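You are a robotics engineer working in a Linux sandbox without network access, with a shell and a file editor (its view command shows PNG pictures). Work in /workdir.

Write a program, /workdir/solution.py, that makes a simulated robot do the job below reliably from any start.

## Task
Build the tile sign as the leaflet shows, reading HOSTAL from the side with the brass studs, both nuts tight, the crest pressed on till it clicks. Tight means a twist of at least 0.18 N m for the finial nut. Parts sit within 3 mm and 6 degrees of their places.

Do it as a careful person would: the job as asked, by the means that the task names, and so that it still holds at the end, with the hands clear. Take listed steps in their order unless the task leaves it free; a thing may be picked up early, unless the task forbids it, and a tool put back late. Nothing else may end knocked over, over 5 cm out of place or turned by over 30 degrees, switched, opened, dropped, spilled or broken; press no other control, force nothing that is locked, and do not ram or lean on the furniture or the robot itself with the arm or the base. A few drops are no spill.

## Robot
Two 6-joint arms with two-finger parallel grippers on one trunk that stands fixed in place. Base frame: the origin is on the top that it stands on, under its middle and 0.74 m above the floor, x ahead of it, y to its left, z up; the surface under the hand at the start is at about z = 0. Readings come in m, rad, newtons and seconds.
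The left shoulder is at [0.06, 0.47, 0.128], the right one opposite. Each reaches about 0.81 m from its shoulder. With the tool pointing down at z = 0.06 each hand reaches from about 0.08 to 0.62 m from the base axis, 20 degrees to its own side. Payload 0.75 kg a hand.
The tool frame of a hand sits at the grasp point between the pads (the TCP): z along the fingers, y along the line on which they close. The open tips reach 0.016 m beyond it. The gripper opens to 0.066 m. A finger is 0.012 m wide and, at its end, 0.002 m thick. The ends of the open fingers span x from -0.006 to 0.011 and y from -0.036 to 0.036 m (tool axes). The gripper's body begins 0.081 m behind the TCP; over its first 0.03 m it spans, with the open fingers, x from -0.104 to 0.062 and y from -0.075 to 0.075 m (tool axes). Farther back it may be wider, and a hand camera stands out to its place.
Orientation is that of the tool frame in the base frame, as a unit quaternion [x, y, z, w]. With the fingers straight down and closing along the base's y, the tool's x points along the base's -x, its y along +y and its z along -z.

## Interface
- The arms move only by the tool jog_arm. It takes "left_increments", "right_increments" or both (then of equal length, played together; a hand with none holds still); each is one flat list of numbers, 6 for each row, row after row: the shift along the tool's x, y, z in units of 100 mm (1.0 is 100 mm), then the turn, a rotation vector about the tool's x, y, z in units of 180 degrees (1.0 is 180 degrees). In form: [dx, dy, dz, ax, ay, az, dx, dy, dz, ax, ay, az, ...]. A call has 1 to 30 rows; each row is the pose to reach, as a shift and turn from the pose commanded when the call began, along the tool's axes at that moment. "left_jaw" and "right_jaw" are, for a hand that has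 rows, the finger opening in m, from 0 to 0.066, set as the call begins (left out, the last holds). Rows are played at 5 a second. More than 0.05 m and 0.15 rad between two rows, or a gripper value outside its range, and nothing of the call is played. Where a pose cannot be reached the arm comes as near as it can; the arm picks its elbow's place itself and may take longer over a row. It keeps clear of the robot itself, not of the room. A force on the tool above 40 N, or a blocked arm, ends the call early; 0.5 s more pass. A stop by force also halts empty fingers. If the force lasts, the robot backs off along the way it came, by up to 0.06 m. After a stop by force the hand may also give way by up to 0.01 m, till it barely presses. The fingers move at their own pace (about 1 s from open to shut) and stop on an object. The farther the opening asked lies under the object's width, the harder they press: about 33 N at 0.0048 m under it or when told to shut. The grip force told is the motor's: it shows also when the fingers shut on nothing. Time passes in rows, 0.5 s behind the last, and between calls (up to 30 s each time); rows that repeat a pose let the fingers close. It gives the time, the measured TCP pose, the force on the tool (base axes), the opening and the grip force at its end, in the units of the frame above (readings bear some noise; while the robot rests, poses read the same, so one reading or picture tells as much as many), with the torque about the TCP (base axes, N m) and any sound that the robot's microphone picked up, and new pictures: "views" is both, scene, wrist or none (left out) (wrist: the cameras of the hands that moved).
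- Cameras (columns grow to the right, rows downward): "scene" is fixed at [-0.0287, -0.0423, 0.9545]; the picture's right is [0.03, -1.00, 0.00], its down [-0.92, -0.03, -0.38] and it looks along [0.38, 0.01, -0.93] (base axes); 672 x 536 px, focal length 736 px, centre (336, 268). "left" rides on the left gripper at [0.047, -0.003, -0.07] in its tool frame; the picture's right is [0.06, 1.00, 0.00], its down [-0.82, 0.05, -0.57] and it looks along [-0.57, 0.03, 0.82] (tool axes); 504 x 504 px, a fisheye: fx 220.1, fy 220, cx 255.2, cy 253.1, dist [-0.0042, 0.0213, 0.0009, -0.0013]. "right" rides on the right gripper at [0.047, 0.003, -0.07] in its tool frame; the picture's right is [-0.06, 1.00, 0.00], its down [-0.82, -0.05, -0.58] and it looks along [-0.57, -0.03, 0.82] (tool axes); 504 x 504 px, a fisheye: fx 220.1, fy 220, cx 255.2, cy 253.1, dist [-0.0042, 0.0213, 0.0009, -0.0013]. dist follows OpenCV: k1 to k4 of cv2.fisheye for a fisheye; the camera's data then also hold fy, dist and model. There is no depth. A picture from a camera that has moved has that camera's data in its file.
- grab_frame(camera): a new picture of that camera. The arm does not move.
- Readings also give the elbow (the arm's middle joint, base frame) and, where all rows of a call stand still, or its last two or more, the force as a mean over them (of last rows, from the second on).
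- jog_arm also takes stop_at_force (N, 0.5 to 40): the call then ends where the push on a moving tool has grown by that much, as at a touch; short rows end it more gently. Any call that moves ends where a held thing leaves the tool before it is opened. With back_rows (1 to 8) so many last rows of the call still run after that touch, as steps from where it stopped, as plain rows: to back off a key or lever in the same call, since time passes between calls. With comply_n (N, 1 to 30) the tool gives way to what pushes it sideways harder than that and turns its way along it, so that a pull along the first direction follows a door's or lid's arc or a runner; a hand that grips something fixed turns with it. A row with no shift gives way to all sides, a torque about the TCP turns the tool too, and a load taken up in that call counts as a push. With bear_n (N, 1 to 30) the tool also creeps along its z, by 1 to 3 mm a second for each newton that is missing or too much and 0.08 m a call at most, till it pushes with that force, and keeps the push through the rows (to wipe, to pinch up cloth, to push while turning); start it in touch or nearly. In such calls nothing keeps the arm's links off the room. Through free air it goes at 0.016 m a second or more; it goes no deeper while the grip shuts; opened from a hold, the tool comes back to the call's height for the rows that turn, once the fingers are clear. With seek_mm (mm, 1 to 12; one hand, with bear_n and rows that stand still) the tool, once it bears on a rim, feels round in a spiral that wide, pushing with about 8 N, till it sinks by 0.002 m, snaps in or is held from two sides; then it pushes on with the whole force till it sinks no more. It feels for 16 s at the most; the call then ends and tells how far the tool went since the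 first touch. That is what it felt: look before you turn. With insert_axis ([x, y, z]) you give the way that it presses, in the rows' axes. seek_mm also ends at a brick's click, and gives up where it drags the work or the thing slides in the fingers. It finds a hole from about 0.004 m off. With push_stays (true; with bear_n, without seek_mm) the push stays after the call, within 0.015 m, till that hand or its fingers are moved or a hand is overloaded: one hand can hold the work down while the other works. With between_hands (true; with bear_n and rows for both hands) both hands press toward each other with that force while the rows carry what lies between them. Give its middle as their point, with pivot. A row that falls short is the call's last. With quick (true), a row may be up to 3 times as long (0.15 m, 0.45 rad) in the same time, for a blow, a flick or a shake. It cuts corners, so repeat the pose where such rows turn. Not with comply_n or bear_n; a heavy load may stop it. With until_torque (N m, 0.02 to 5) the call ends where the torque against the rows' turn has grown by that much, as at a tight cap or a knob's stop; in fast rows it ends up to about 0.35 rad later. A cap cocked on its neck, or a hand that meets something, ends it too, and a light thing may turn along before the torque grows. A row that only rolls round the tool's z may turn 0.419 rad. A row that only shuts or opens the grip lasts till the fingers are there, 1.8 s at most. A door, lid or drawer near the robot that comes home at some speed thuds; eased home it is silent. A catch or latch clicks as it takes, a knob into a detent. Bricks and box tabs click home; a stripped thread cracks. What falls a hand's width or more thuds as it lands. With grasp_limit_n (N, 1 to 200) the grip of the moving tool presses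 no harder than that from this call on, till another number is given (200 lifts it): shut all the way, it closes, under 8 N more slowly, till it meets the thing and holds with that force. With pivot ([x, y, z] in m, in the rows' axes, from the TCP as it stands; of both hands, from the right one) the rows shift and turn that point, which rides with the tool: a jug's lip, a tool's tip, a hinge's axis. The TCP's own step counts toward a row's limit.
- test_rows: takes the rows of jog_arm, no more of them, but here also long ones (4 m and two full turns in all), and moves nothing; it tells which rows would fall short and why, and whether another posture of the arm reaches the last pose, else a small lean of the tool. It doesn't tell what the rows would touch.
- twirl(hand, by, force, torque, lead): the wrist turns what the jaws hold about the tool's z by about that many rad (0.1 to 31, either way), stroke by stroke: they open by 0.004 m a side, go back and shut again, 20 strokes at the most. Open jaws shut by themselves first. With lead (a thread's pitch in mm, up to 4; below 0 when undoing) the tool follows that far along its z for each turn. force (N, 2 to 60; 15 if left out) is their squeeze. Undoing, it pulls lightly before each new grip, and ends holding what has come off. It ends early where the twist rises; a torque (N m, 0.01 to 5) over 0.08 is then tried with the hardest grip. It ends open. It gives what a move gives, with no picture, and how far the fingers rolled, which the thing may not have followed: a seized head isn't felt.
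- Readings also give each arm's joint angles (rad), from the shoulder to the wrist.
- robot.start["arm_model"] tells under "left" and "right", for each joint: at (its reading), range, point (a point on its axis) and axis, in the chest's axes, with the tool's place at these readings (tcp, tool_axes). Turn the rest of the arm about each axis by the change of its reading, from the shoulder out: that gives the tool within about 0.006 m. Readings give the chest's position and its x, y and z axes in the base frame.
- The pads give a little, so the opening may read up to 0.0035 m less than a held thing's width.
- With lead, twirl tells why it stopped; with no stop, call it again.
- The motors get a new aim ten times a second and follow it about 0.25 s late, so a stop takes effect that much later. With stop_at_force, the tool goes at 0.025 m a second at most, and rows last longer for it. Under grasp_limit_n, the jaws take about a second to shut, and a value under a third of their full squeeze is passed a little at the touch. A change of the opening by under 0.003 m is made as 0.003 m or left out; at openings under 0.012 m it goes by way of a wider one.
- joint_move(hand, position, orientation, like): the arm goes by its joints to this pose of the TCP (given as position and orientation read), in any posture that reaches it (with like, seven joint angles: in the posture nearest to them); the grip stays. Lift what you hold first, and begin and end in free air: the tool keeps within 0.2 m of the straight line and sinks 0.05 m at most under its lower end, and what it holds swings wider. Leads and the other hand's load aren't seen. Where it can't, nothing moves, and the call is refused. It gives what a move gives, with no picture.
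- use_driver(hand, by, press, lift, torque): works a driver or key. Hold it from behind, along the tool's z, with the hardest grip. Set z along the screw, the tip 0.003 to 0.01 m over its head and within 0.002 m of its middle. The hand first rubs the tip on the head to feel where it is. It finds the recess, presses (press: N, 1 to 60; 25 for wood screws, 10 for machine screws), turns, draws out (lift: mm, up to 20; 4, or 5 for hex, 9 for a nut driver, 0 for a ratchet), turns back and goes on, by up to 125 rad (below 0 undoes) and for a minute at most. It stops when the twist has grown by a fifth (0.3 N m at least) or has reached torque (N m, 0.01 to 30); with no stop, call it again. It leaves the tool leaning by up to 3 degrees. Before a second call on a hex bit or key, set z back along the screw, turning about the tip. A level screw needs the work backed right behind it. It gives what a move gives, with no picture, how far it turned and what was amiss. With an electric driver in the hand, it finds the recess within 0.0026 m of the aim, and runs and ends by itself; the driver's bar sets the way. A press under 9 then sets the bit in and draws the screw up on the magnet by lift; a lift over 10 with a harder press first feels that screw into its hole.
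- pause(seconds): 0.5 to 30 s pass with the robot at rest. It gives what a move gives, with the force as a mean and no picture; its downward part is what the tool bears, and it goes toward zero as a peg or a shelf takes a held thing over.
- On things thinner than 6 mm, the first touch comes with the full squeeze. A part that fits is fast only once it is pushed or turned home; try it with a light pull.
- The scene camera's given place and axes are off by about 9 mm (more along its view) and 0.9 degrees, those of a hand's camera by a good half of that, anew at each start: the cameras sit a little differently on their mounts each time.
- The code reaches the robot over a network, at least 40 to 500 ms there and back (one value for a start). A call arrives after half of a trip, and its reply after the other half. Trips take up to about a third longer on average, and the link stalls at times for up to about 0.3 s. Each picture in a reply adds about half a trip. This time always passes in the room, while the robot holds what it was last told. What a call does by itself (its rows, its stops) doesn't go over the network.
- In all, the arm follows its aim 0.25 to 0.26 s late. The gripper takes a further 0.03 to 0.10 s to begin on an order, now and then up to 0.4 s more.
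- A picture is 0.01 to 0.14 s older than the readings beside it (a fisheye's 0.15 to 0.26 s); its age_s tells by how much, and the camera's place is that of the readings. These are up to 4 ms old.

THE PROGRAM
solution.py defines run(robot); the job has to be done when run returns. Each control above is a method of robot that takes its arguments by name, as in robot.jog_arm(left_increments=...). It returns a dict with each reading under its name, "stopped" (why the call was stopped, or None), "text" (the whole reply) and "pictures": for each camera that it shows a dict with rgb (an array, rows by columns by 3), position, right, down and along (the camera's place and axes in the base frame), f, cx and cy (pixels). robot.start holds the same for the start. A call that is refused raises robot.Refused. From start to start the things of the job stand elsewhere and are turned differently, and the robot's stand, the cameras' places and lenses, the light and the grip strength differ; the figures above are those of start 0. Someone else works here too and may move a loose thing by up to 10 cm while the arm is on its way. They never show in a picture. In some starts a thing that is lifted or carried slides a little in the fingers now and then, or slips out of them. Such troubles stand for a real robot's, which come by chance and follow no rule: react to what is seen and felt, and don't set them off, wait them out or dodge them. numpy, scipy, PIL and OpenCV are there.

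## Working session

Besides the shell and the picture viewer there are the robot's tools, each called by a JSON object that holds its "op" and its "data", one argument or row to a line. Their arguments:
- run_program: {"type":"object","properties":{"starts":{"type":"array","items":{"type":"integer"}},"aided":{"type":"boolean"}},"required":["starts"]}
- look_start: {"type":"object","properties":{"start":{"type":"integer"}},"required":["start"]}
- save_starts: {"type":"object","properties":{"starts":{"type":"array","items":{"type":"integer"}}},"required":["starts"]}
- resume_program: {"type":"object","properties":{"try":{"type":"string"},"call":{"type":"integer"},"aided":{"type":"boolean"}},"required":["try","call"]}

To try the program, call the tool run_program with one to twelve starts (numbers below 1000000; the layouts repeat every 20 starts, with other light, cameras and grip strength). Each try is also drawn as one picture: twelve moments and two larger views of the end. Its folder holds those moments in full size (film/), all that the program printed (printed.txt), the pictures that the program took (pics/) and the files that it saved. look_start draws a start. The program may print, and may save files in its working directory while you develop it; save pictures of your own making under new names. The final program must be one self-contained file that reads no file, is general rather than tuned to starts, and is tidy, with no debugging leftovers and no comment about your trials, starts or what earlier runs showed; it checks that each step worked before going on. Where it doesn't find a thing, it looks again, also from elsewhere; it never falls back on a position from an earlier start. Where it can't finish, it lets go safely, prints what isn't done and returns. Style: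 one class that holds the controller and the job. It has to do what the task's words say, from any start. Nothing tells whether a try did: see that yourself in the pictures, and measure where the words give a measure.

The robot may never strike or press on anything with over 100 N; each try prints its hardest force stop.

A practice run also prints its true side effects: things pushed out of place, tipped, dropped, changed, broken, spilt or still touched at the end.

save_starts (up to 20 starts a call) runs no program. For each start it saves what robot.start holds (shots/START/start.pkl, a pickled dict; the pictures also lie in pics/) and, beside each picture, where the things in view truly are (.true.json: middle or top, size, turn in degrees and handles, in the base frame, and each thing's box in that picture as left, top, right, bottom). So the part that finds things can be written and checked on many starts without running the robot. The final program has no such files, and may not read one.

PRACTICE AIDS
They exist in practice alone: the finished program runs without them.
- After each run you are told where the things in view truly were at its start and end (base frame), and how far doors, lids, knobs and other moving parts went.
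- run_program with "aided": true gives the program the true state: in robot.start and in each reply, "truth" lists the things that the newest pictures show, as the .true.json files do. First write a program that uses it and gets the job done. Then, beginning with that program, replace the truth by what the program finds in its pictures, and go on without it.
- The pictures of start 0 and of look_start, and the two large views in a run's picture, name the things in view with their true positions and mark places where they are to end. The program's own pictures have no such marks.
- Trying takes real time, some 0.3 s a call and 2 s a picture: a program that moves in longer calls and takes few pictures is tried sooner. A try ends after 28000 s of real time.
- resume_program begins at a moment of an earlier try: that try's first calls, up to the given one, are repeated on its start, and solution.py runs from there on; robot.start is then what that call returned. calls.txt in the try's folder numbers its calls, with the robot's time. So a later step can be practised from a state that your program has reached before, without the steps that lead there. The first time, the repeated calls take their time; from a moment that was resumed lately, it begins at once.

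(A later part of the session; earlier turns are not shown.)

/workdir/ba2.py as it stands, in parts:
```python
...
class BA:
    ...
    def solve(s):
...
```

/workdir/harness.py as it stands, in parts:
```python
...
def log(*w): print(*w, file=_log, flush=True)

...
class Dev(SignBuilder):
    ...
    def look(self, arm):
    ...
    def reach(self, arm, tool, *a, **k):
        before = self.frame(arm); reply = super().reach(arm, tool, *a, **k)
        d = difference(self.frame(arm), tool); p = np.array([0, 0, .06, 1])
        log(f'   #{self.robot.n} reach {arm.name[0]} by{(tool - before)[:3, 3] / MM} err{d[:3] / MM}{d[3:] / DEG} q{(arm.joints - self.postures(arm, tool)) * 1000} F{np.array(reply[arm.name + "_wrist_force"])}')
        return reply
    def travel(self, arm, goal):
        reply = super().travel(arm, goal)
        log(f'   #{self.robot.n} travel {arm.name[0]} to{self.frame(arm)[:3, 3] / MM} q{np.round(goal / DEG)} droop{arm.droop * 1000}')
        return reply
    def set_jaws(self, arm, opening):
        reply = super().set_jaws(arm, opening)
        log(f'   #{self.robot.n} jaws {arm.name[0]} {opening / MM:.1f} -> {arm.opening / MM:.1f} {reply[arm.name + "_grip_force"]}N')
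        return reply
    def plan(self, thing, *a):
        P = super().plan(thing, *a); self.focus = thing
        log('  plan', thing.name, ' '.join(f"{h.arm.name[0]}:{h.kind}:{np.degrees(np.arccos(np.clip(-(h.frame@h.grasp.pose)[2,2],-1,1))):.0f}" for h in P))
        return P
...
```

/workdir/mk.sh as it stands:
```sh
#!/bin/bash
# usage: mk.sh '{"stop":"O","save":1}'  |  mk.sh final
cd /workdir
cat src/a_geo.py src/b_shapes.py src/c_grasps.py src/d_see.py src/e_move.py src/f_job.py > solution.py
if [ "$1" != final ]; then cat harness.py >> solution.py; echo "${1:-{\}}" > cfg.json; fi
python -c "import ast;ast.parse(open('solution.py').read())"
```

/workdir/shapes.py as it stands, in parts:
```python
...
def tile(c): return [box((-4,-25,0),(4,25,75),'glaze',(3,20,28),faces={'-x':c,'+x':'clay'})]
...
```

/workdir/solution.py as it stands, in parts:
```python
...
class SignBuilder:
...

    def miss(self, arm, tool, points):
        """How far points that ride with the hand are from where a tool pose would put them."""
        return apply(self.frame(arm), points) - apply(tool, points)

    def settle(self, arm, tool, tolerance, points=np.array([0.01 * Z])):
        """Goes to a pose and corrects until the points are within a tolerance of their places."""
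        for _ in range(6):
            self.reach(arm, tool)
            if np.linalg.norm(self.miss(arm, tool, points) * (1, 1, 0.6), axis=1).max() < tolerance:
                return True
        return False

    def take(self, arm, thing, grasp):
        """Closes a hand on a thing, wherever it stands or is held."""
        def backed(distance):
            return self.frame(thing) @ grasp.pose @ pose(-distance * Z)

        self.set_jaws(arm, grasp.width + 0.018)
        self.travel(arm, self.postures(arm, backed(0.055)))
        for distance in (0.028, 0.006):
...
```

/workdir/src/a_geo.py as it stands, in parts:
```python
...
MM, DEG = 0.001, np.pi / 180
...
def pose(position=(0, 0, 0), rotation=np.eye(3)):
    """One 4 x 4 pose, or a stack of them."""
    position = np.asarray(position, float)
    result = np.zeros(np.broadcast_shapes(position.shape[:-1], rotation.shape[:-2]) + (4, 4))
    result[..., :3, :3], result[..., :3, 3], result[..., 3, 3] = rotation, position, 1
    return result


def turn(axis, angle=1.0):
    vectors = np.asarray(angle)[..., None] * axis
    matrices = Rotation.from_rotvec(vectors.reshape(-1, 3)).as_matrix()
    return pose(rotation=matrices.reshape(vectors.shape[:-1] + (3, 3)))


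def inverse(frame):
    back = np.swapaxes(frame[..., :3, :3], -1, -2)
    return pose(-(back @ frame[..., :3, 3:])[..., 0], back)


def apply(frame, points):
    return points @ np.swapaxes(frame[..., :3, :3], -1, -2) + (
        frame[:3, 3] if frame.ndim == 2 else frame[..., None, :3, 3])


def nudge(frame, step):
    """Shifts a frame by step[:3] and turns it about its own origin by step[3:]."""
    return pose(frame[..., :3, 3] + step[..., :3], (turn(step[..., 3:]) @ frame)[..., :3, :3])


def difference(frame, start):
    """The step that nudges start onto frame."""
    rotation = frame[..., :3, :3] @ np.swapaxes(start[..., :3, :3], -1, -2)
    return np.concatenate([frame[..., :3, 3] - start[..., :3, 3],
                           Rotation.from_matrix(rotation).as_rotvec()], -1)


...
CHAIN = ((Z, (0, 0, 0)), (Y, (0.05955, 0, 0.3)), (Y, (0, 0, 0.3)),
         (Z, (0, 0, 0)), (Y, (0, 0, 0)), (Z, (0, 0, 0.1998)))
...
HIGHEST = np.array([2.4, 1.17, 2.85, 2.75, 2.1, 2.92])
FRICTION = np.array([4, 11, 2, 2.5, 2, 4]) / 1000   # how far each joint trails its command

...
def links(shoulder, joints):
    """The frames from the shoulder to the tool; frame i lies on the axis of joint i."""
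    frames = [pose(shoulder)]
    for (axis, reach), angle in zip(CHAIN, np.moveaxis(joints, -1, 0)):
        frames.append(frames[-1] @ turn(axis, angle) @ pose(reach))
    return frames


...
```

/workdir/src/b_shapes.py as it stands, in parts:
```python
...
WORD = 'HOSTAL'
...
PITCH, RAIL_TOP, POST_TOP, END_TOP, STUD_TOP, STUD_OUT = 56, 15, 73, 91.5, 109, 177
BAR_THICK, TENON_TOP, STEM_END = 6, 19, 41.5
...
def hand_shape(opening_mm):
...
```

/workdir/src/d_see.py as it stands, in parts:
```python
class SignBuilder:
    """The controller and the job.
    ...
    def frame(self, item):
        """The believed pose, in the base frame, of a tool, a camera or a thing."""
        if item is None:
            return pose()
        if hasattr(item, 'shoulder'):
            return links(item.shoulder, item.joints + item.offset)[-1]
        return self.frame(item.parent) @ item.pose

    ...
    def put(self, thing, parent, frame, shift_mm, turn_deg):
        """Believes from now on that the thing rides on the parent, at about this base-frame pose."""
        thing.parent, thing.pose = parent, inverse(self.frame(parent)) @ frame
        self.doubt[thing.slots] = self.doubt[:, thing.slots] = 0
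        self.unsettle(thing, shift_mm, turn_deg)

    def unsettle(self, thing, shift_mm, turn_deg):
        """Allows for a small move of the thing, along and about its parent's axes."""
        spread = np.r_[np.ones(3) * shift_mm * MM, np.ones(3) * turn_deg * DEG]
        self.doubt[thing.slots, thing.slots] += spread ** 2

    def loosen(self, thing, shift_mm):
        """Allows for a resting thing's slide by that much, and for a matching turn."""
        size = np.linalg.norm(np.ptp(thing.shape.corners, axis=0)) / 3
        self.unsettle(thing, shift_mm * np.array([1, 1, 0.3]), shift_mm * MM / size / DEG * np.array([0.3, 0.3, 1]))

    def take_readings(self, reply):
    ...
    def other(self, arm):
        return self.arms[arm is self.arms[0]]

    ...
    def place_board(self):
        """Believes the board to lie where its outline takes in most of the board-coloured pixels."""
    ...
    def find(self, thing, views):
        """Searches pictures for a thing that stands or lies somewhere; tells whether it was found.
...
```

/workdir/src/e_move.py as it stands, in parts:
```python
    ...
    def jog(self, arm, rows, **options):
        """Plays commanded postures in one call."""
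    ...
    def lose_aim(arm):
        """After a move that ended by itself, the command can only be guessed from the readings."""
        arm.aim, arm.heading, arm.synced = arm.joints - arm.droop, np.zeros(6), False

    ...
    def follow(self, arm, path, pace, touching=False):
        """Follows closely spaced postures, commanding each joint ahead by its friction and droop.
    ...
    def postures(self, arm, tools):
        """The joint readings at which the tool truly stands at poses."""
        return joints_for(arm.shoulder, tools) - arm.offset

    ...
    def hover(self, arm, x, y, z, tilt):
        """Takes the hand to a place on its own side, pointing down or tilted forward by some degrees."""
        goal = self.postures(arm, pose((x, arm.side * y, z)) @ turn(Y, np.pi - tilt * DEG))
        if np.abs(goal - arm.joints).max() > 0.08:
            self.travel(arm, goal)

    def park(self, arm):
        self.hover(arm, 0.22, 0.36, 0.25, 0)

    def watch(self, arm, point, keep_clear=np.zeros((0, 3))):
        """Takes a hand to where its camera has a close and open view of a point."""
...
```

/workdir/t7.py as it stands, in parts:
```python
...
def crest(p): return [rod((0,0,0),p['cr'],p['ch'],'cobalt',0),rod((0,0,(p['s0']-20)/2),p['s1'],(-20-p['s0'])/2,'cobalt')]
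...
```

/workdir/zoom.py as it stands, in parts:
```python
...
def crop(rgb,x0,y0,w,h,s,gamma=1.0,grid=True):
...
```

```bash
cd /workdir; cat > sheet.py <<'E'
import sys,cv2,numpy as np
# sheet.py run n1 n2 ... [-c x0 y0 x1 y1] [-s scale] [-w cols]
a=sys.argv[1:]; crop=None; sc=1; cols=2
if '-c' in a: i=a.index('-c'); crop=list(map(int,a[i+1:i+5])); del a[i:i+5]
if '-s' in a: i=a.index('-s'); sc=float(a[i+1]); del a[i:i+2]
if '-w' in a: i=a.index('-w'); cols=int(a[i+1]); del a[i:i+2]
ims=[]
for n in a[1:]:
    im=cv2.imread(f'runs/{a[0]}/looks/{int(n):03d}.jpg')
    if crop: im=im[crop[1]:crop[3],crop[0]:crop[2]]
    im=cv2.resize(im,None,fx=sc,fy=sc,interpolation=cv2.INTER_AREA if sc<1 else cv2.INTER_CUBIC); cv2.putText(im,n,(5,22),0,.8,(255,0,255),2); ims.append(im)
while len(ims)%cols: ims.append(ims[0]*0)
cv2.imwrite('v/a.jpg',np.vstack([np.hstack(ims[i:i+cols]) for i in range(0,len(ims),cols)]),[1,88])
E
python sheet.py 010_start0 34 35 36 37 -c 150 100 900 650
```

```text
(no output)
```

View /workdir/v/a.jpg

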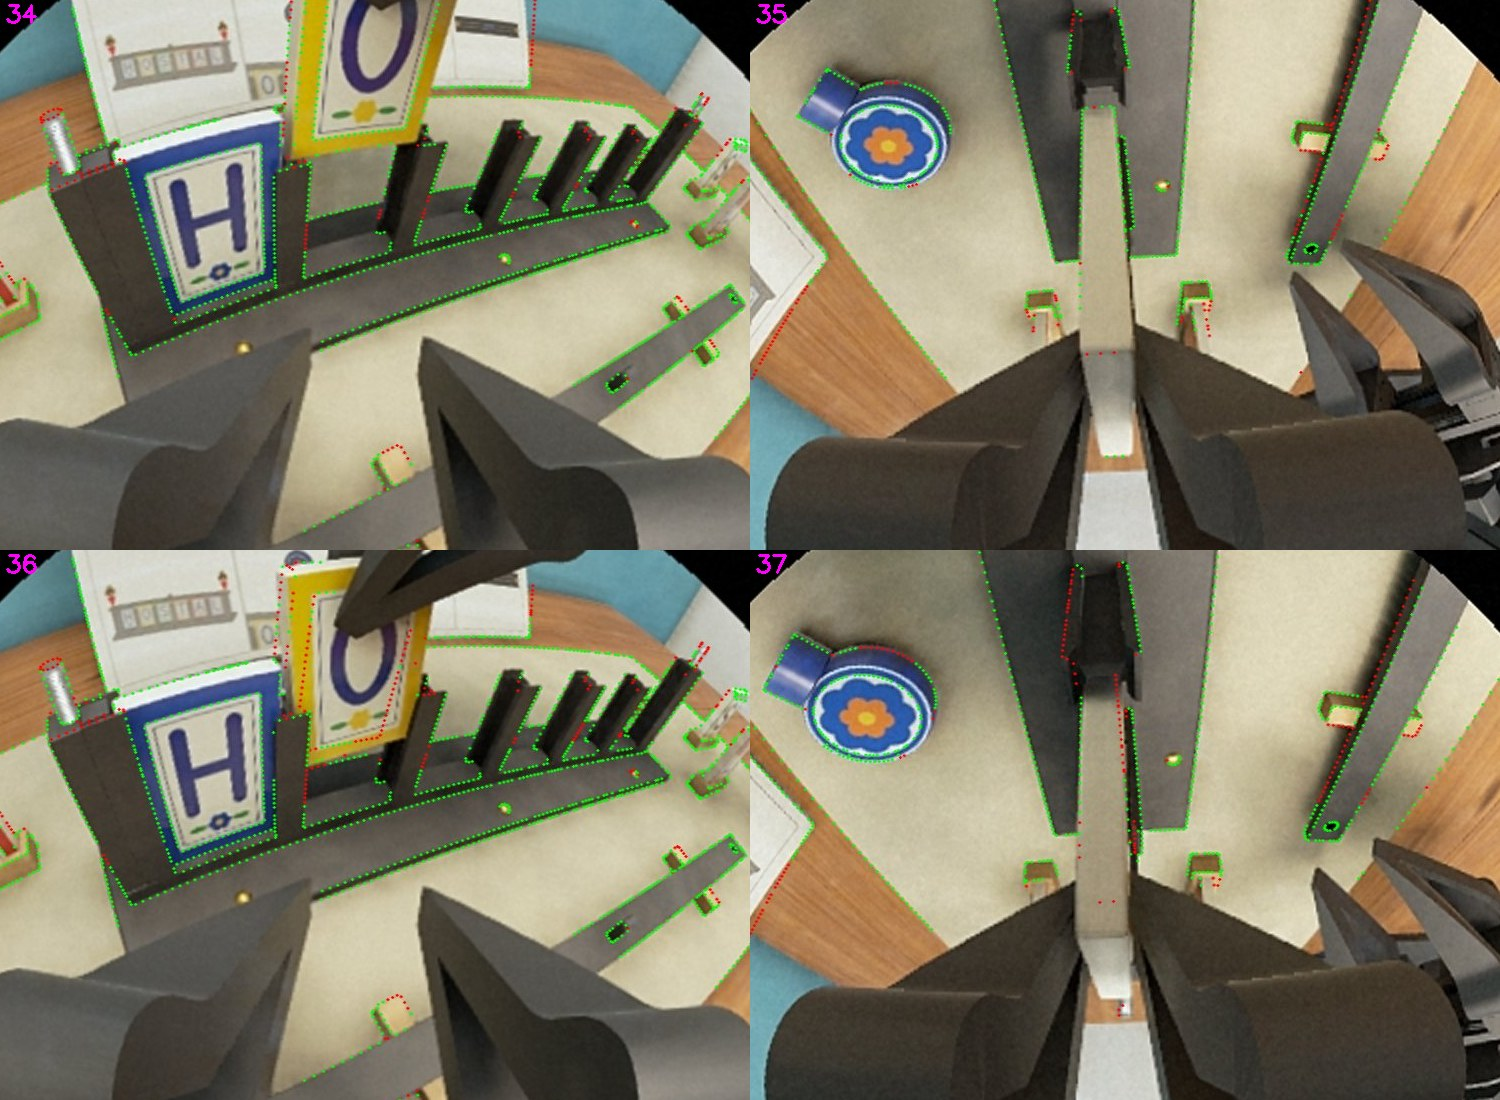

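```bash
cd /workdir; python - <<'E'
s=open('src/a_geo.py').read()
s=s.replace("np.array([4, 11, 2, 2.5, 2, 4]) / 1000","np.array([5, 11.5, 5.5, 1, 0.3, 4.5]) / 1000")
open('src/a_geo.py','w').write(s)
s=open('src/e_move.py').read()
s=s.replace('''    def set_jaws(self''','''    def miss(self, arm, tool, points):
        """How far points that ride with the hand are from where a tool pose would put them."""
        return apply(self.frame(arm), points) - apply(tool, points)

    def steer(self, arm, tool, points, touching=False):
        """Takes points that ride with the hand to where a tool pose would put them, finely.

        The arm only ever sinks, so that its stiff joints never reverse; the wrist does the rest.
        """
        frames = links(arm.shoulder, arm.joints + arm.offset)
        places, miss = apply(frames[-1], points), self.miss(arm, tool, points)
        swings = np.stack([np.cross(frames[k][:3, :3] @ CHAIN[k][0], places - frames[k][:3, 3]) for k in (3, 4, 5)], -1)
        slopes = swings[:, :2].reshape(-1, 3)
        turns = -np.linalg.solve(slopes.T @ slopes + 0.015 ** 2 * np.eye(3), slopes.T @ miss[:, :2].ravel())
        sink = max((miss + swings @ turns)[:, 2].min(), 0)
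        joints = self.postures(arm, pose(-sink * Z) @ frames[-1]) + np.r_[0, 0, 0, turns]
        return self.follow(arm, np.linspace(arm.joints, joints, 12), 0.003, touching)

    def set_jaws(self''')
open('src/e_move.py','w').write(s)
s=open('harness.py').read()
s=s.replace('''    def travel(self''','''    def steer(self, arm, tool, points, *a, **k):
        before = self.miss(arm, tool, points); reply = super().steer(arm, tool, points, *a, **k)
        log(f'   #{self.robot.n} steer {arm.name[0]} from{before.ravel() / MM} to{self.miss(arm, tool, points).ravel() / MM} {difference(self.frame(arm), tool)[3:] / DEG} F{np.array(reply[arm.name + "_wrist_force"])}')
        return reply
    def travel(self''')
open('harness.py','w').write(s)
E
cat > src/f_job.py <<'E'
    # ------------------------------------------------------------------------------- handling

    def survey(self):
        """Looks over the table from several places, and finds the board and all that is on it."""
        for arm in self.arms:
            self.hover(arm, 0.22, 0.33, 0.24, 0)
            self.look(arm)
        self.place_board()
        self.views = []
        for arm in self.arms:
            self.look(arm)
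        for arm in self.arms:
            for place in ((0.22, 0.11, 0.22, 0), (0.3, 0.11, 0.2, 35), (0.42, 0.25, 0.21, 10), (0.24, 0.3, 0.19, 40)):
                self.hover(arm, *place)
                self.look(arm)
            self.park(arm)
        for thing in self.things[1:]:
            self.find(thing, self.views)

    def settle(self, arm, tool, tolerance):
        """Goes to a pose and corrects until the fingertips are within a tolerance of their place."""
        for _ in range(5):
            self.reach(arm, tool)
            if np.linalg.norm(self.miss(arm, tool, 0.012 * Z)) < tolerance:
                break

    def take(self, arm, thing, grasp):
        """Closes a hand on a thing, wherever it stands or is held."""
        def backed(distance):
            return self.frame(thing) @ grasp.pose @ pose(-distance * Z)

        self.set_jaws(arm, grasp.width + 0.018)
        self.travel(arm, self.postures(arm, backed(0.055)))
        for distance in (0.028, 0.006):
            self.look(arm)
            self.settle(arm, backed(distance), 3.5 * MM)
        self.settle(arm, backed(0), 1.5 * MM)
        self.set_jaws(arm, 0)
        if not -4.5 * MM < arm.opening - grasp.width < 2 * MM:
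            raise RuntimeError(f'the fingers missed the {thing.name}')
        arm.holding, arm.grasp = thing, grasp
        believed = inverse(self.frame(arm)) @ self.frame(thing)
        slide = difference(believed, inverse(grasp.pose)) * (1, 0, 1, 0, 1, 0)
        self.put(thing, arm, self.frame(arm) @ nudge(inverse(grasp.pose), slide), (1.5, 1, 1.5), (1, 2, 1))

    def let_go(self, arm):
        """Opens a hand and draws it back along its fingers."""
        self.set_jaws(arm, arm.opening + 0.018)
        arm.holding = None
        self.reach(arm, self.frame(arm) @ pose(-0.055 * Z), 0.015, touching=True)

    def carry(self, arm, frame):
        """Takes the held thing to a pose in free air, and sees how it now sits in the fingers."""
        thing = arm.holding
        self.travel(arm, self.postures(arm, frame @ inverse(thing.pose)))
        self.unsettle(thing, (2, 0.3, 2), (0.3, 3, 0.3))
        self.look(arm)

    def observe(self, arm, point, tools):
        """Has the other hand look at a point, keeping out of this hand's way to some tool poses."""
        helper = self.other(arm)
        if self.watch(helper, point, np.vstack([apply(tool, hand_shape(66).points) for tool in tools])):
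            self.look(helper)

    def hand_over(self, giver, hold):
        thing = giver.holding
        self.carry(giver, hold.frame)
        self.take(hold.arm, thing, hold.grasp)
        self.let_go(giver)
        self.park(giver)

    def set_down(self, arm, frame):
        thing = arm.holding
        self.carry(arm, pose(0.04 * Z) @ frame)
        for height in (0.012, 0.004):
            self.settle(arm, pose(height * Z) @ frame @ inverse(thing.pose), 3 * MM)
        self.reach(arm, pose(-2 * MM * Z) @ frame @ inverse(thing.pose), 0.003, touching=True)
        self.put(thing, self.board, frame, 0, 0)
        self.loosen(thing, 4)
        self.let_go(arm)
        self.look(arm)

    def fetch(self, thing, goals, rise):
        """Gets a part into a hand in a grasp that can fit it; gives the arm and the chosen goal."""
        for _ in range(9):
            first, second, *rest = self.plan(thing, self.frame(self.stand) @ goals, rise)
            arm = first.arm
            self.park(self.other(arm))
            if arm.holding is None:
                self.take(arm, thing, first.grasp)
                self.reach(arm, pose(0.04 * Z) @ self.frame(arm), touching=True)
            elif second.kind == 'air':
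                self.hand_over(arm, rest[0])
            elif second.kind == 'board':
                self.set_down(arm, second.frame)
            else:
                return arm, inverse(self.frame(self.stand)) @ second.frame
        raise RuntimeError(f'the {thing.name} could not be brought into a fitting grasp')

    # -------------------------------------------------------------------------------- fitting

    def above(self, arm, goal, height_mm):
        """The tool pose that holds the part at a height above a goal in the stand's frame."""
        return self.frame(self.stand) @ pose(height_mm * MM * Z) @ goal @ inverse(arm.holding.pose)

    def look_both(self):
        for arm in self.arms:
            self.look(arm)

    def enter(self, arm, goal, keys, gate, depth):
        """Lines up the part's key points just above an opening, and lowers them into it.

        The opening lies `gate` millimetres above the goal. Gives how far short of `depth` they stop.
        """
        def aim(height):
            return self.above(arm, goal, gate + height), apply(arm.holding.pose, np.array(keys) * MM)

        if self.miss(arm, *aim(0))[:, 2].min() > 0.012:
            self.settle(arm, aim(12)[0], 4 * MM)
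            self.reach(arm, aim(8)[0])
        self.steer(arm, *aim(4.5))
        self.look_both()
        for height in (2.5, 2, 2, 2, 2):
            self.steer(arm, *aim(height))
            if np.abs(self.miss(arm, *aim(height))[:, :2]).max() < 0.45 * MM:
                break
        self.steer(arm, *aim(-2), touching=True)
        self.steer(arm, *aim(-depth), touching=True)
        return self.miss(arm, *aim(-depth))[:, 2].min() / MM

    def insert_tile(self, tile):
        slot = (2.5 - WORD.index(tile.name)) * PITCH
        arm, goal = self.fetch(tile, pose(np.array([[0, slot, RAIL_TOP]]) * MM), 0.09)
        gates = [END_TOP - RAIL_TOP] * (abs(slot) > 2 * PITCH) + [POST_TOP - RAIL_TOP]
        self.carry(arm, self.above(arm, goal, 95) @ tile.pose)
        self.observe(arm, apply(self.frame(self.stand) @ goal, 0.07 * Z), [self.above(arm, goal, h) for h in (0, 45)])
        for gate in gates:
            self.enter(arm, goal, ((0, -25, 0), (0, 25, 0)), gate, 9)
        for height in (32, 15, -1):
            self.reach(arm, self.above(arm, goal, height), 0.005, touching=True)
        self.put(tile, self.stand, self.frame(self.stand) @ goal, 1.5, 1)
        self.let_go(arm)
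        self.look(self.other(arm))

    def place_bar(self, bar):
        arm, goal = self.fetch(bar, pose(END_TOP * MM * Z) @ turn(Z, np.array([0, np.pi])), 0.04)
        holes = np.array([(0, -STUD_OUT, 0), (0, STUD_OUT, 0)])
        self.carry(arm, self.above(arm, goal, 40) @ bar.pose)
        self.settle(arm, self.above(arm, goal, 32), 4 * MM)
        for end in sorted(apply(self.frame(self.stand) @ goal, holes * MM), key=lambda end: -arm.side * end[1]):
            self.observe(arm, end + 0.02 * Z, [self.above(arm, goal, 0)])
        self.enter(arm, goal, holes, STUD_TOP - END_TOP, 8)
        self.look_both()
        self.reach(arm, self.above(arm, goal, -2), 0.003, touching=True)
        self.put(bar, self.stand, self.frame(self.stand) @ goal, 1.5, 1)
        self.let_go(arm)
        self.look_both()

    def screw_nut(self, nut):
        end = 1 - 2 * (apply(inverse(self.frame(self.stand)), self.frame(nut)[:3, 3])[1] < max(
            apply(inverse(self.frame(self.stand)), self.frame(each)[:3, 3])[1] for each in self.nuts))
        taken = [each for each in self.nuts if each.parent is self.stand]
        end = -np.sign(taken[0].pose[1, 3]) if taken else end
        seat = pose(np.array([0, end * STUD_OUT, END_TOP + BAR_THICK]) * MM)
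        arm, goal = self.fetch(nut, seat @ turn(Z, np.arange(12) * 30 * DEG), 0.04)
        self.carry(arm, self.above(arm, goal, 35) @ nut.pose)
        self.observe(arm, apply(self.frame(self.stand) @ goal, 0.015 * Z), [self.above(arm, goal, 0)])
        self.enter(arm, goal, ((0, 0, 0),), STUD_TOP - END_TOP - BAR_THICK, 8)
        self.look_both()
        self.park(self.other(arm))
        for _ in range(3):
            self.take_readings(self.robot.twirl(hand=arm.name, by=20, force=15, torque=0.25, lead=1.0))
            self.lose_aim(arm)
            self.look(arm)
        self.put(nut, self.stand, self.frame(self.stand) @ goal, 1.5, 1)
        self.let_go(arm)
        self.observe(arm, apply(self.frame(self.stand) @ goal, 0.015 * Z), [self.frame(arm)])

    def press_crest(self, crest):
        arm, goal = self.fetch(crest, pose(np.array([[0, 0, END_TOP + BAR_THICK + STEM_END]]) * MM), 0.04)
        self.carry(arm, self.above(arm, goal, 35) @ crest.pose)
        self.observe(arm, apply(self.frame(self.stand) @ goal, -0.025 * Z), [self.above(arm, goal, 0)])
        self.enter(arm, goal, ((0, -10, -STEM_END), (0, 10, -STEM_END)), TENON_TOP - BAR_THICK, 8)
        self.look_both()
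        for height in (-5, -15, -25):
            self.reach(arm, self.above(arm, goal, height), 0.003, touching=True)
            self.look_both()
        self.reach(arm, self.above(arm, goal, 0), 0.005, touching=True)
        self.put(crest, self.stand, self.frame(self.stand) @ goal, 1.5, 1)
        self.let_go(arm)
        self.look_both()

    def build(self):
        self.stage('survey', self.survey)
        for parts, install in ((self.tiles, self.insert_tile), ([self.bar], self.place_bar),
                               (self.nuts, self.screw_nut), ([self.crest], self.press_crest)):
            for part in parts:
                self.stage(part.name, lambda: install(part))
        for arm in self.arms:
            self.park(arm)

    def stage(self, name, step):
        step()


def run(robot):
    SignBuilder(robot).build()
E
./mk.sh '{"stop":"first nut","save":1}'
```

```text
(no output)
```

{"op": "run_program", "data": {
  "starts": [0]
}}

```text
start 0: the program ran to its end; ended at 513 s after 270 calls; force stops 0; side effects: none; picture: runs/013_start0/film.png
truly, at the start (base frame, m): sign stand middle [0.356, -0.013, 0.067], turned -90.0 degrees; blue letter tile middle [0.355, 0.327, 0.05], turned -90.0 degrees; yellow letter tile middle [0.407, -0.268, 0.05], turned -90.0 degrees; green letter tile middle [0.357, -0.353, 0.05], turned -90.0 degrees; orange letter tile middle [0.305, 0.242, 0.05], turned -90.0 degrees; red letter tile middle [0.405, 0.242, 0.05], turned -90.0 degrees; purple letter tile middle [0.307, -0.268, 0.05], turned -90.0 degrees; top bar middle [0.246, -0.014, 0.032], turned -90.0 degrees; finial nut middle [0.479, -0.019, 0.027], turned 121.0 degrees; finial nut middle [0.253, -0.342, 0.027], turned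 8.0 degrees; flower crest middle [0.452, 0.073, 0.022], turned -149.0 degrees; beige work board middle [0.351, -0.013, 0.013], turned -90.0 degrees; tile sign leaflet middle [0.642, -0.049, 0.133], turned -88.0 degrees
truly, at the end (base frame, m): sign stand middle [0.356, -0.013, 0.067], turned -90.0 degrees; blue letter tile middle [0.356, 0.128, 0.066], turned -90.0 degrees; yellow letter tile middle [0.394, 0.069, 0.031], turned -127.0 degrees; green letter tile middle [0.356, 0.016, 0.066], turned -89.0 degrees; orange letter tile middle [0.356, -0.04, 0.066], turned -90.0 degrees; red letter tile middle [0.357, -0.097, 0.066], turned -90.0 degrees; purple letter tile middle [0.357, -0.152, 0.066], turned -90.0 degrees; top bar middle [0.357, -0.012, 0.114], turned -90.0 degrees; finial nut middle [0.479, -0.019, 0.027], turned 121.0 degrees; finial nut middle [0.253, -0.341, 0.027], turned 8.0 degrees; flower crest middle [0.452, 0.073, 0.022], turned -148.0 degrees; beige work board middle [0.351, -0.013, 0.013], turned -90.0 degrees; tile sign leaflet middle [0.642, -0.049, 0.133], turned -88.0 degrees
calls 270 looks 67 real 292
```

```bash
cd /workdir; sed -n '/== H/,$p' runs/013_start0/log.txt | awk '/steer/{f=1} /^==/{f=0} f||/^==|plan|Error/' | grep -v travel | sed 's/ q\[[^]]*\]//; s/leafl:[0-9/]* //; s/  */ /g' | cut -c1-150
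```

```text
== H at call 26 clock 38.7 real 32
 plan H l:start:1 l:goal:0
 plan H l:start:1 l:goal:0
 #40 steer l from[0.3 0.3 3.6 0.2 0.3 3.6] to[ 0.3 -0. 0.3 0.2 -0. 0.2] [-0.1 0.1 0.1] F[ 2.6 -2.9 -0.2]
 #41 look16 l stand:86/162 H:79/48 H@[ 0.3 140.4 96.1][-0.1 0. 0.1]
 #42 look17 r stand:87/178 H@[ 0.3 140.3 96.1][-0.1 0. 0.1]
 #43 steer l from[0.4 0.3 2.1 0.3 0.3 2. ] to[-1.6 -0.5 0.3 -1.1 -0.5 0.2] [-0.1 0. -0.6] F[ 2.3 -2.5 0.4]
 #44 steer l from[-1.6 -0.5 0.8 -1.1 -0.5 0.7] to[ 0.5 1.1 -1. 0.3 1.1 -0.8] [ 0.2 -0.4 0.3] F[ 2.3 -2.3 -1.1]
 #45 steer l from[ 0.5 1.1 -1. 0.3 1.1 -0.8] to[-0.9 -0.4 -0.6 -0.9 -0.4 -0.8] [-0.2 -0.1 0. ] F[ 2.5 -2.1 -0.2]
 #46 steer l from[-0.9 -0.4 -0.6 -0.9 -0.4 -0.8] to[-0.6 0.1 -0.6 -0.4 0.1 -0.7] [-0.1 -0.2 -0.2] F[ 1.9 -3.3 0.3]
 #47 steer l from[-0.6 0.1 -0.6 -0.4 0.1 -0.7] to[ 0.4 0.8 -0.4 0.3 0.8 -0.3] [ 0.1 -0.5 0.1] F[ 1.2 -0.8 -0.6]
 #48 steer l from[0.4 0.8 3.6 0.3 0.8 3.7] to[-0.6 -0.6 -3. -0.2 -0.6 -3.1] [-0.1 -0.1 -0.4] F[-1.6 1.8 -1.2]
 #49 steer l from[-0.6 -0.6 4. -0.2 -0.6 3.9] to[ 0.2 -2.7 -0.5 0.4 -2.7 -0.7] [-0.3 -0.1 -0.3] F[0.8 0.1 1.8]
 #50 steer l from[ 0.2 -2.7 4.5 0.4 -2.7 4.3] to[ 0.4 -3.1 -1.6 0.6 -3.1 -1.8] [-0.2 -0.1 -0.3] F[ 1.1 -0.6 0.7]
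 #51 look18 l stand:89/163 H:67/49 H@[ 0.4 137.1 75.7][-0.4 -0. -0.1]
 #52 look19 r stand:89/180 H@[ 0.5 137.1 75.7][-0.4 -0. -0.1]
 #53 steer l from[ 0.4 -2.9 0.3 0.5 -2.9 0. ] to[-0.4 0.4 -1.3 -0.5 0.4 -1. ] [0.4 0.2 0.1] F[ 0. -0.7 -0.1]
 #54 steer l from[-0.4 0.4 -0.8 -0.5 0.4 -0.5] to[-0.8 0.4 -0.9 -0.6 0.4 -0.6] [ 0.5 0.3 -0.1] F[-0.1 0.1 -1.1]
 #55 steer l from[-0.8 0.4 -0.9 -0.6 0.4 -0.6] to[-0.9 0.5 -1.5 -0.9 0.5 -1. ] [0.5 0.4 0. ] F[-2. 1.4 -1.1]
 #56 steer l from[-0.9 0.5 -1.5 -0.9 0.5 -1. ] to[ 0.4 0.1 -1.6 0.3 0.1 -1.2] [0.5 0.1 0.1] F[-0.7 1. -0.4]
 #57 steer l from[0.4 0.1 2.4 0.3 0.1 2.8] to[ 0.1 -0.8 1.7 0.3 -0.8 1.9] [ 0.3 0.1 -0.3] F[-0.8 0.1 0.1]
 #58 steer l from[ 0.1 -0.8 8.7 0.4 -0.8 8.9] to[ 0.2 -0.6 3.6 0.4 -0.6 3.8] [ 0.3 0.1 -0.2] F[-0.6 0.3 0.6]
 #59 reach l by[ -0.5 0.9 -20.7] err[0.8 0.3 2.1][-0.3 -0.1 0.2] F[-1.6 -2. 0.8]
 #60 reach l by[ -0.9 -0.3 -19.1] err[ 0.4 -0.6 3.4][-0.4 -0.3 -0.1] F[-1.3 -0.3 1.3]
 #61 reach l by[ -0.5 0.6 -19.4] err[ 0.5 -1. 2.8][-0.2 -0.3 -0. ] F[ 0.4 -1. 1.2]
 #62 jaws l 24.8 -> 24.9 0.0N
 #63 reach l by[-0. 1.3 55. ] err[2.1 0.8 3. ][-0.1 -0.5 0. ] F[-0.5 0.4 -1.7]
 #64 look20 r stand:90/176
== O at call 64 clock 115.3 real 70
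 plan O r:start:29 r:goal:30
 plan O r:start:29 r:goal:30
 #81 steer r from[0.8 0.4 3. 0.6 0.4 3.2] to[-1.1 -1.7 0.7 -1.2 -1.7 0.6] [-0.1 0.4 0.1] F[ 1.7 2.1 -0.7]
 #82 look25 l stand:85/292 O:100/33 O@[-1.2 82.5 78.5][-0. 0.4 0.1]
 #83 look26 r stand:92/172 O:97/67 O@[-1.2 82.5 78.3][0.1 0.5 0.2]
 #84 steer r from[-1.1 -1.5 2.8 -1.3 -1.5 2.9] to[0.5 1.5 2.6 0.7 1.5 3.4] [ 0.9 0.2 -0.1] F[3. 5. 0.6]
 #85 steer r from[0.5 1.5 3.1 0.7 1.5 3.9] to[-1.3 -2.1 -4. -1.3 -2.1 -4. ] [0. 0.6 0. ] F[-0.3 0.3 -0.3]
 #86 steer r from[-1.3 -2.1 -4. -1.3 -2.1 -4. ] to[ 0.8 0. -2.2 0.8 0. -1.6] [ 0.6 0.2 -0.1] F[ 1.8 2.5 -1.4]
 #87 steer r from[ 0.8 0. -2.2 0.8 0. -1.6] to[ 1.2 0.4 -1.8 1.3 0.4 -1.2] [ 0.7 0.1 -0.1] F[ 1.5 3. -0.2]
 #88 steer r from[ 1.2 0.4 -1.8 1.3 0.4 -1.2] to[-0.9 -2.1 -1.9 -0.9 -2.1 -1.6] [0.3 0.5 0.1] F[ 0. -1.5 -1.5]
 #89 steer r from[-0.9 -2.1 2.1 -0.9 -2.1 2.4] to[0.8 3. 3.6 0.8 3. 4.8] [ 1.4 0.1 -0. ] F[2.2 2. 0.6]
 #90 steer r from[ 0.8 3. 10.6 0.8 3. 11.8] to[2.2 5.1 7.2 2.3 5.1 8.8] [ 1.8 0. -0.2] F[-1.3 -0.7 4.3]
 #91 reach r by[ -2.3 -3. -24.9] err[ 3.5 3.8 24.4][ 2.8 -0.5 -0.5] F[-1.7 -5. 15.5]
 #92 reach r by[ -3.6 -3.8 -41.4] err[ 4.8 4.3 41.3][ 4.2 -1.3 -0.8] F[ -5.4 -13.3 21.3]
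 #93 reach r by[ -4.8 -4.3 -57.3] err[ 6.6 7.8 57.4][ 6. -2. -1.2] F[ -6. -13. 25.8]
 #94 jaws r 25.7 -> 25.5 0.0N
 #95 reach r by[ 0.5 -28.3 47.2] err[1.5 4.4 1.1][ 0.7 -0.2 -0.2] F[2.9 4.4 0.8]
 #96 look27 l stand:83/376 O:68/50
== S at call 96 clock 180.4 real 109
 plan S r:start:15 r:goal:15
 plan S r:start:15 r:goal:15
 #115 steer r from[1.4 0.8 5. 1.7 0.8 5.1] to[ 0.3 -0.1 -1.3 0.2 -0.1 -1.5] [-0.2 0. 0.1] F[-0.4 1.1 0.1]
 #116 look32 l stand:67/503 O:11/72 S:90/79 S@[-1.1 26. 75.3][-0.6 0.2 0.1]
 #117 look33 r stand:70/207 S:73/60 S@[-0.3 27.5 75.3][-0.2 0.2 0.1]
 #118 steer r from[-0.2 -0.5 -0.1 -0.4 -0.5 -0.3] to[-0.8 0.4 -1.4 -0.8 0.4 -1.4] [-0. 0.3 0.1] F[0.9 0.3 0.4]
 #119 steer r from[-0.8 0.4 -0.9 -0.8 0.4 -0.9] to[-1.5 -0.7 -1.2 -1.7 -0.7 -1.5] [-0.3 0.5 0.2] F[-0.5 -1.2 -1.2]
 #120 steer r from[-1.5 -0.7 -1.2 -1.7 -0.7 -1.5] to[-1.3 -0.2 -1.3 -1.3 -0.2 -1.4] [-0.1 0.3 0.1] F[-1.4 -2. -0.9]
 #121 steer r from[-1.3 -0.2 -1.3 -1.3 -0.2 -1.4] to[ 1.7 -0.3 -1. 1.8 -0.3 -1.2] [-0.2 -0.2 -0.2] F[-2.2 -3.5 -1. ]
 #122 steer r from[ 1.7 -0.3 -1. 1.8 -0.3 -1.2] to[ 0.1 0. -0.4 0.1 0. -0.5] [-0.1 0.2 -0. ] F[-1.2 -1.1 -0.7]
 #123 steer r from[0.1 0. 3.6 0.1 0. 3.5] to[0.5 1. 1.7 0.7 1. 1.8] [ 0. 0. -0.2] F[ 0. -0.4 0.6]
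 #124 steer r from[0.5 1.1 8.7 0.7 1.1 8.8] to[ 0.4 1.1 -0.9 0.6 1.1 -1. ] [-0.1 0.1 -0.2] F[1.6 1.3 0.8]
 #125 reach r by[ -0.6 -1.2 -16.1] err[-0.1 0.9 1.1][ 0.2 -0.2 0.2] F[ 2.7 4.1 -0.4]
 #126 reach r by[ 0.1 -1. -18.1] err[0.1 0.7 5.2][ 0.3 -0.3 0.1] F[ 0.2 -0.3 1.1]
 #127 reach r by[ -0.1 -0.7 -21.2] err[0.1 0.6 4.6][ 0.4 -0.3 -0.2] F[ 0.3 -1.2 2. ]
 #128 jaws r 24.8 -> 24.9 0.0N
 #129 reach r by[ 0.7 -17.4 52.2] err[0.7 1.1 2.2][ 0.5 -0. 0. ] F[ 0.5 1.2 -1.6]
 #130 look34 l stand:67/480 O:10/67 S:82/61
== T at call 130 clock 244.2 real 148
 plan T l:start:15 l:goal:15
 plan T l:start:14 l:goal:15
 #150 steer l from[-0.1 -0.6 2.7 -0.1 -0.6 2.5] to[0.1 1.2 2.6 0.2 1.2 2.7] [ 0.1 -0. -0.1] F[ 0. -0.1 -0.6]
 #151 look39 l stand:86/182 O:17/18 T:92/63 T@[ -0.2 -27.7 80.1][-0.1 0.1 -0.2]
 #152 look40 r stand:87/655 O:0/85 T:81/124 T@[ 0. -27.6 80.4][-0. 0.1 -0. ]
 #153 steer l from[0. 0.4 4.9 0. 0.4 4.9] to[ 0.8 -0.6 -1.4 0.7 -0.6 -1.4] [-0. 0.1 0.1] F[ 4.2 -6.8 1.4]
 #154 steer l from[ 0.8 -0.6 -0.9 0.7 -0.6 -0.9] to[ 0.7 0. -2. 0.5 0. -2. ] [-0.1 0.1 0.2] F[ 3.5 -6.8 1.2]
 #155 steer l from[ 0.7 0. -2. 0.5 0. -2. ] to[-1.8 0.5 -1.7 -1.6 0.5 -1.6] [ 0. 0.5 -0.3] F[ 0.4 0.2 -1. ]
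 #156 steer l from[-1.8 0.5 -1.7 -1.6 0.5 -1.6] to[-0.2 0.4 -0.1 -0.5 0.4 -0.1] [-0. 0.3 0.3] F[-1.1 1.6 -2.1]
 #157 steer l from[-0.2 0.4 -0.1 -0.5 0.4 -0.1] to[ 2.3 -1.2 0.7 2.4 -1.2 0.4] [-0.4 -0.2 -0.1] F[ 3.4 -4.8 -0.3]
 #158 steer l from[ 2.3 -1.2 4.7 2.4 -1.2 4.4] to[-0.4 0.8 -1. -0.4 0.8 -1.1] [-0.1 0.2 0. ] F[ 3.4 -3.9 1.5]
 #159 steer l from[-0.3 0.8 6. -0.4 0.8 5.9] to[-0.3 0.5 0.1 -0.3 0.5 -0.1] [-0.3 0.2 -0. ] F[ 3.8 -5.8 0.6]
 #160 reach l by[ 0. -0.9 -17. ] err[-0.4 -0.9 0.1][-0.1 -0.1 -0. ] F[-0.1 -1.4 0.8]
 #161 reach l by[ 0.4 0.9 -17.1] err[-0.5 -0.1 -0.6][ 0.1 -0. -0.2] F[ 1. -1.1 0.9]
 #162 reach l by[ 0.4 0.1 -15.4] err[-0.4 -0. 1.2][-0.1 0. -0.2] F[ 0.4 -1.9 7.2]
 #163 jaws l 24.8 -> 24.9 0.2N
 #164 reach l by[ 0.5 14. 53.2] err[-1.3 -0.6 -2.1][-0.1 0.1 0.1] F[ 1. -0.8 -2.2]
 #165 look41 r stand:90/637 O:0/86 T:93/116
== A at call 165 clock 314.2 real 186
 plan A l:start:30 l:goal:30
 plan A l:start:30 l:goal:30
 #185 steer l from[ 2.1 -0.1 5.2 2.1 -0.1 5. ] to[ 1.9 1.4 -0.7 1.6 1.4 -0.8] [-0.1 -0.1 0.4] F[ 3.3 -6.7 -1.1]
 #186 look46 l stand:94/189 A:89/64 A@[ 1.8 -82.9 75.7][-0.3 -0. 0.4]
 #187 look47 r stand:89/300 A:98/46 A@[ 1.7 -82.8 75.9][-0.9 -0.1 0.2]
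 #188 steer l from[1.8 1.2 0.8 1.6 1.2 0. ] to[-2.1 1.4 1. -2.1 1.4 0.1] [-1. 0.6 -0.1] F[-1.3 0.8 -1.3]
 #189 steer l from[-2.1 1.4 1.5 -2.1 1.4 0.6] to[ 0. -0.2 3.5 0.2 -0.2 2.3] [-1.4 -0. -0.2] F[ 0.5 -1.6 -0.7]
 #190 steer l from[ 0. -0.1 7.5 0.2 -0.2 6.3] to[ 0.3 -1.7 0.3 0.1 -1.7 -1.3] [-1.8 0.3 0.2] F[ 3.8 -6.8 -0.1]
 #191 steer l from[ 0.3 -1.6 7.3 0.1 -1.7 5.7] to[ 0.9 -1.9 7.4 0.7 -1.9 5.6] [-2. 0. 0.2] F[ 2.1 -2. 3.3]
 #192 reach l by[ -0.8 -0.6 -23.4] err[ 2.2 -0.2 23. ][-2.4 -0.4 0.4] F[-4.8 10.8 13.4]
 #193 reach l by[ -2.2 0.2 -40. ] err[ 1.4 -2.7 37.3][-3.8 -1.3 0.2] F[-3.2 2.3 9.8]
 #194 reach l by[ -1.4 2.7 -53.3] err[ 0.3 -2.5 15.5][-1.8 -0.5 0.1] F[-2.1 6.5 9.8]
 #195 jaws l 24.8 -> 24.9 0.0N
 #196 reach l by[ 0.2 28.9 46.8] err[-0.7 -2.9 1.9][-0.7 0.1 0.4] F[ 2.4 -5.1 0.8]
 #197 look48 r stand:86/337 O:11/19 A:100/43
== L at call 197 clock 381.1 real 221
 plan L r:start:1 r:goal:0
 plan L r:start:1 r:goal:0
 #217 steer r from[0.2 0.5 3.7 0.2 0.5 3.7] to[ 0.2 -1.6 0.1 0.2 -1.6 0.1] [ 0. 0.2 -0. ] F[ 2.6 3.7 -0.1]
 #218 look53 l stand:94/372 L:98/112 L@[ 0.5 -142. 96. ][ 0.1 0.1 -0.1]
 #219 look54 r stand:91/135 O:0/25 L:84/43 L@[ -0.2 -141.6 95.8][0. 0.1 0. ]
 #220 steer r from[-0.1 -1.6 1.8 -0.2 -1.6 1.8] to[-0. -1.6 1.8 -0.1 -1.6 1.8] [0. 0.1 0. ] F[ 0.6 1.2 -0.9]
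 #221 steer r from[-0. -1.6 2.3 -0.1 -1.6 2.3] to[ 1.8 0.7 -0.1 1.8 0.7 0.4] [ 0.6 -0.3 -0. ] F[2.6 2.5 0.4]
 #222 steer r from[ 1.8 0.7 -0.1 1.8 0.7 0.4] to[-1. 1.4 -0.7 -1. 1.4 0. ] [0.8 0.3 0. ] F[ 1.6 3.2 -0.1]
 #223 steer r from[-1. 1.4 -0.7 -1. 1.4 0. ] to[-0.2 -0.3 -1. -0.2 -0.3 -0.5] [ 0.5 0.1 -0. ] F[0.8 2.9 0.9]
 #224 steer r from[-0.2 -0.3 3. -0.2 -0.3 3.5] to[ 0.4 -0.6 -2.5 0.4 -0.6 -2.1] [ 0.5 -0. 0. ] F[-1.4 -0.2 -0.7]
 #225 steer r from[ 0.4 -0.6 4.5 0.4 -0.6 4.9] to[ 0.4 -0.2 -0.9 0.4 -0.2 -0.5] [ 0.5 -0. 0. ] F[-0.6 0. 0.7]
 #226 steer r from[ 0.4 -0.2 4.1 0.4 -0.2 4.5] to[ 0.4 -0.3 -1.2 0.5 -0.3 -0.8] [ 0.5 -0. -0. ] F[-0.4 -0.9 1.9]
 #227 look55 l stand:93/371 L:98/108 L@[ 1.1 -141.1 76.7][ 0.5 -0.1 -0.2]
 #228 look56 r stand:87/163 O:12/17 L:70/40 L@[ 0.2 -140.3 76.8][ 0.6 0. -0. ]
 #229 steer r from[ 0.2 -0.3 1.1 0.2 -0.3 1.6] to[-0.1 -0.4 -0.3 -0.1 -0.4 0.1] [ 0.5 0.1 -0. ] F[0.8 0.4 0.3]
 #230 steer r from[-0.1 -0.4 4.2 -0.1 -0.4 4.6] to[ 0.5 -0.2 0.8 0.4 -0.2 1.3] [0.6 0. 0.1] F[ 0. -0.6 1.1]
 #231 steer r from[ 0.5 -0.2 7.8 0.4 -0.2 8.3] to[-0.2 0.3 0.2 -0.2 0.3 0.5] [ 0.4 0.3 -0.1] F[-1.1 0.4 1.5]
 #232 reach r by[ -0.2 0.2 -17.3] err[0.3 1.2 0.3][-0.2 0.4 -0. ] F[1.2 0.2 0.4]
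 #233 reach r by[ -0.3 -1.2 -17.3] err[0.1 1.1 1.8][-0.3 0.3 0.1] F[ 0.5 -0.3 0.7]
 #234 reach r by[ -0.1 -1.2 -17.8] err[-0.1 1. 1.4][-0.2 0.3 0.1] F[0.4 1.6 5.8]
 #235 jaws r 24.8 -> 24.9 0.1N
 #236 reach r by[ 0. 0.6 55. ] err[ 0. -0.6 0.6][-0.2 0.2 -0.1] F[ 0.8 -0.2 -1. ]
 #237 look57 l stand:94/339 L:98/81
== bar at call 237 clock 453.7 real 261
 plan bar r:start:1 r:goal:0
 plan bar r:start:2 r:goal:0
 #258 steer r from[ 0.1 -0. 3.4 0.1 -0. 3.1] to[ 0.1 0.3 0.3 -0.1 0.3 0. ] [ 0. 0.1 -0. ] F[ 3.2 6.6 -2.7]
 #259 look62 l stand:88/467 bar:92/179 O:8/88 S:59/97 bar@[ 0.4 -0.2 112.9][ -0.4 0.1 179.9]
 #260 look63 r stand:99/119 bar:81/99 bar@[ -0.8 0.9 114.5][ -0.7 0.3 -179.9]
 #261 steer r from[-1. 0.9 3.7 -0.6 0.9 2.4] to[ 0.2 -0.3 -1.2 0.3 -0.3 -1. ] [-0. 0.1 0. ] F[ 3.8 4.9 -3. ]
 #262 steer r from[ 0.2 -0.3 3.3 0.3 -0.3 3.5] to[0.1 0.4 1.4 0.2 0.4 1.6] [-0. 0.1 0. ] F[ 3.4 6.6 -2.8]
 #263 steer r from[0.1 0.4 7.4 0.2 0.4 7.6] to[ 0. 0.6 3. -0.1 0.6 3.8] [-0.1 -0. -0. ] F[ 3.9 5.1 -2.1]
 #264 look64 l stand:88/446 bar:78/174 O:3/75 T:55/20 bar@[ 0.1 0.4 104. ][ 0.1 0.2 179.9]
 #265 look65 r stand:98/114 bar:77/96 bar@[ -0. 0.7 104.3][ 0.2 0. 180. ]
 #266 reach r by[ 0. -0.7 -14.8] err[1. 0.7 1.9][-0.1 -0.3 0.1] F[ 4.8 6.3 -1.8]
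 #267 jaws r 37.6 -> 37.6 0.0N
 #268 reach r by[-1.2 0.4 55. ] err[-1.4 -1.2 9.3][ 0.8 -0.5 0.3] F[-2.9 -5.6 -2.4]
 #269 look66 l stand:87/445 bar:92/251 O:8/59
 #270 look67 r stand:92/237 bar:89/62
end bar@[ 0.6 0.8 91. ][ -0.8 0.2 -179.9] H@[ 0.1 140.9 15.2][ 0.2 0. -0.2] O@[ 2.7 84.7 17.5][0.7 0.4 0.3] S@[ 0.2 29.2 15.2][ 0.1 -0.2 0.3] T@[ -0.3
```

```bash
cd /workdir; cat > probe1.py <<'E'
b.park(b.arms[1]); arm=b.arms[0]
np.set_printoptions(precision=1)
b.travel(arm,b.postures(arm,pose((.35,.13,.2))@turn(Y,np.pi)@turn(Z,1.57)))
def series(name,j,steps,rows=2):
    out=[];cmd=[]; q0=arm.joints.copy(); a0=arm.aim.copy()
    for d in steps:
        q=arm.aim+np.eye(6)[j]*d/1000
        r=b.jog(arm,np.array([q]*rows))
        out.append((arm.joints-q0-(arm.aim-a0))*1000); cmd.append((arm.aim-a0)[j]*1000)
    log(name); log(np.round(np.c_[cmd,out]).astype(int).T)
for j in (4,3):
    series(f'j{j+1}',j,[2]*6+[-2]*6+[4,-4]*3+[8,-8]*3)
series('j5 long',4,[4,-4]*3+[8,-8]*3+[2]*6,6)
series('j1',0,[2]*8+[-2]*10+[12,-12]*3)
series('j3',2,[3]*8+[-3]*10+[15,-15]*3)
E
./mk.sh '{"probe":"probe1.py"}'
```

```text
(no output)
```

{"op": "run_program", "data": {
  "starts": [0]
}}

```text
start 0: the program ran to its end; ended at 165 s after 118 calls; force stops 0; side effects: none; picture: runs/014_start0/film.png
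truly, at the start (base frame, m): sign stand middle [0.356, -0.013, 0.067], turned -90.0 degrees; blue letter tile middle [0.355, 0.327, 0.05], turned -90.0 degrees; yellow letter tile middle [0.407, -0.268, 0.05], turned -90.0 degrees; green letter tile middle [0.357, -0.353, 0.05], turned -90.0 degrees; orange letter tile middle [0.305, 0.242, 0.05], turned -90.0 degrees; red letter tile middle [0.405, 0.242, 0.05], turned -90.0 degrees; purple letter tile middle [0.307, -0.268, 0.05], turned -90.0 degrees; top bar middle [0.246, -0.014, 0.032], turned -90.0 degrees; finial nut middle [0.479, -0.019, 0.027], turned 121.0 degrees; finial nut middle [0.253, -0.342, 0.027], turned 8.0 degrees; flower crest middle [0.452, 0.073, 0.022], turned -149.0 degrees; beige work board middle [0.351, -0.013, 0.013], turned -90.0 degrees; tile sign leaflet middle [0.642, -0.049, 0.133], turned -88.0 degrees
truly, at the end (base frame, m): sign stand middle [0.356, -0.013, 0.067], turned -90.0 degrees; blue letter tile middle [0.355, 0.327, 0.05], turned -90.0 degrees; yellow letter tile middle [0.407, -0.268, 0.05], turned -90.0 degrees; green letter tile middle [0.357, -0.353, 0.05], turned -90.0 degrees; orange letter tile middle [0.305, 0.242, 0.05], turned -90.0 degrees; red letter tile middle [0.405, 0.242, 0.05], turned -90.0 degrees; purple letter tile middle [0.307, -0.268, 0.05], turned -90.0 degrees; top bar middle [0.246, -0.014, 0.032], turned -90.0 degrees; finial nut middle [0.479, -0.019, 0.027], turned 121.0 degrees; finial nut middle [0.253, -0.342, 0.027], turned 8.0 degrees; flower crest middle [0.452, 0.073, 0.022], turned -149.0 degrees; beige work board middle [0.351, -0.013, 0.013], turned -90.0 degrees; tile sign leaflet middle [0.642, -0.049, 0.133], turned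 -88.0 degrees
calls 118 looks 0 real 41
```

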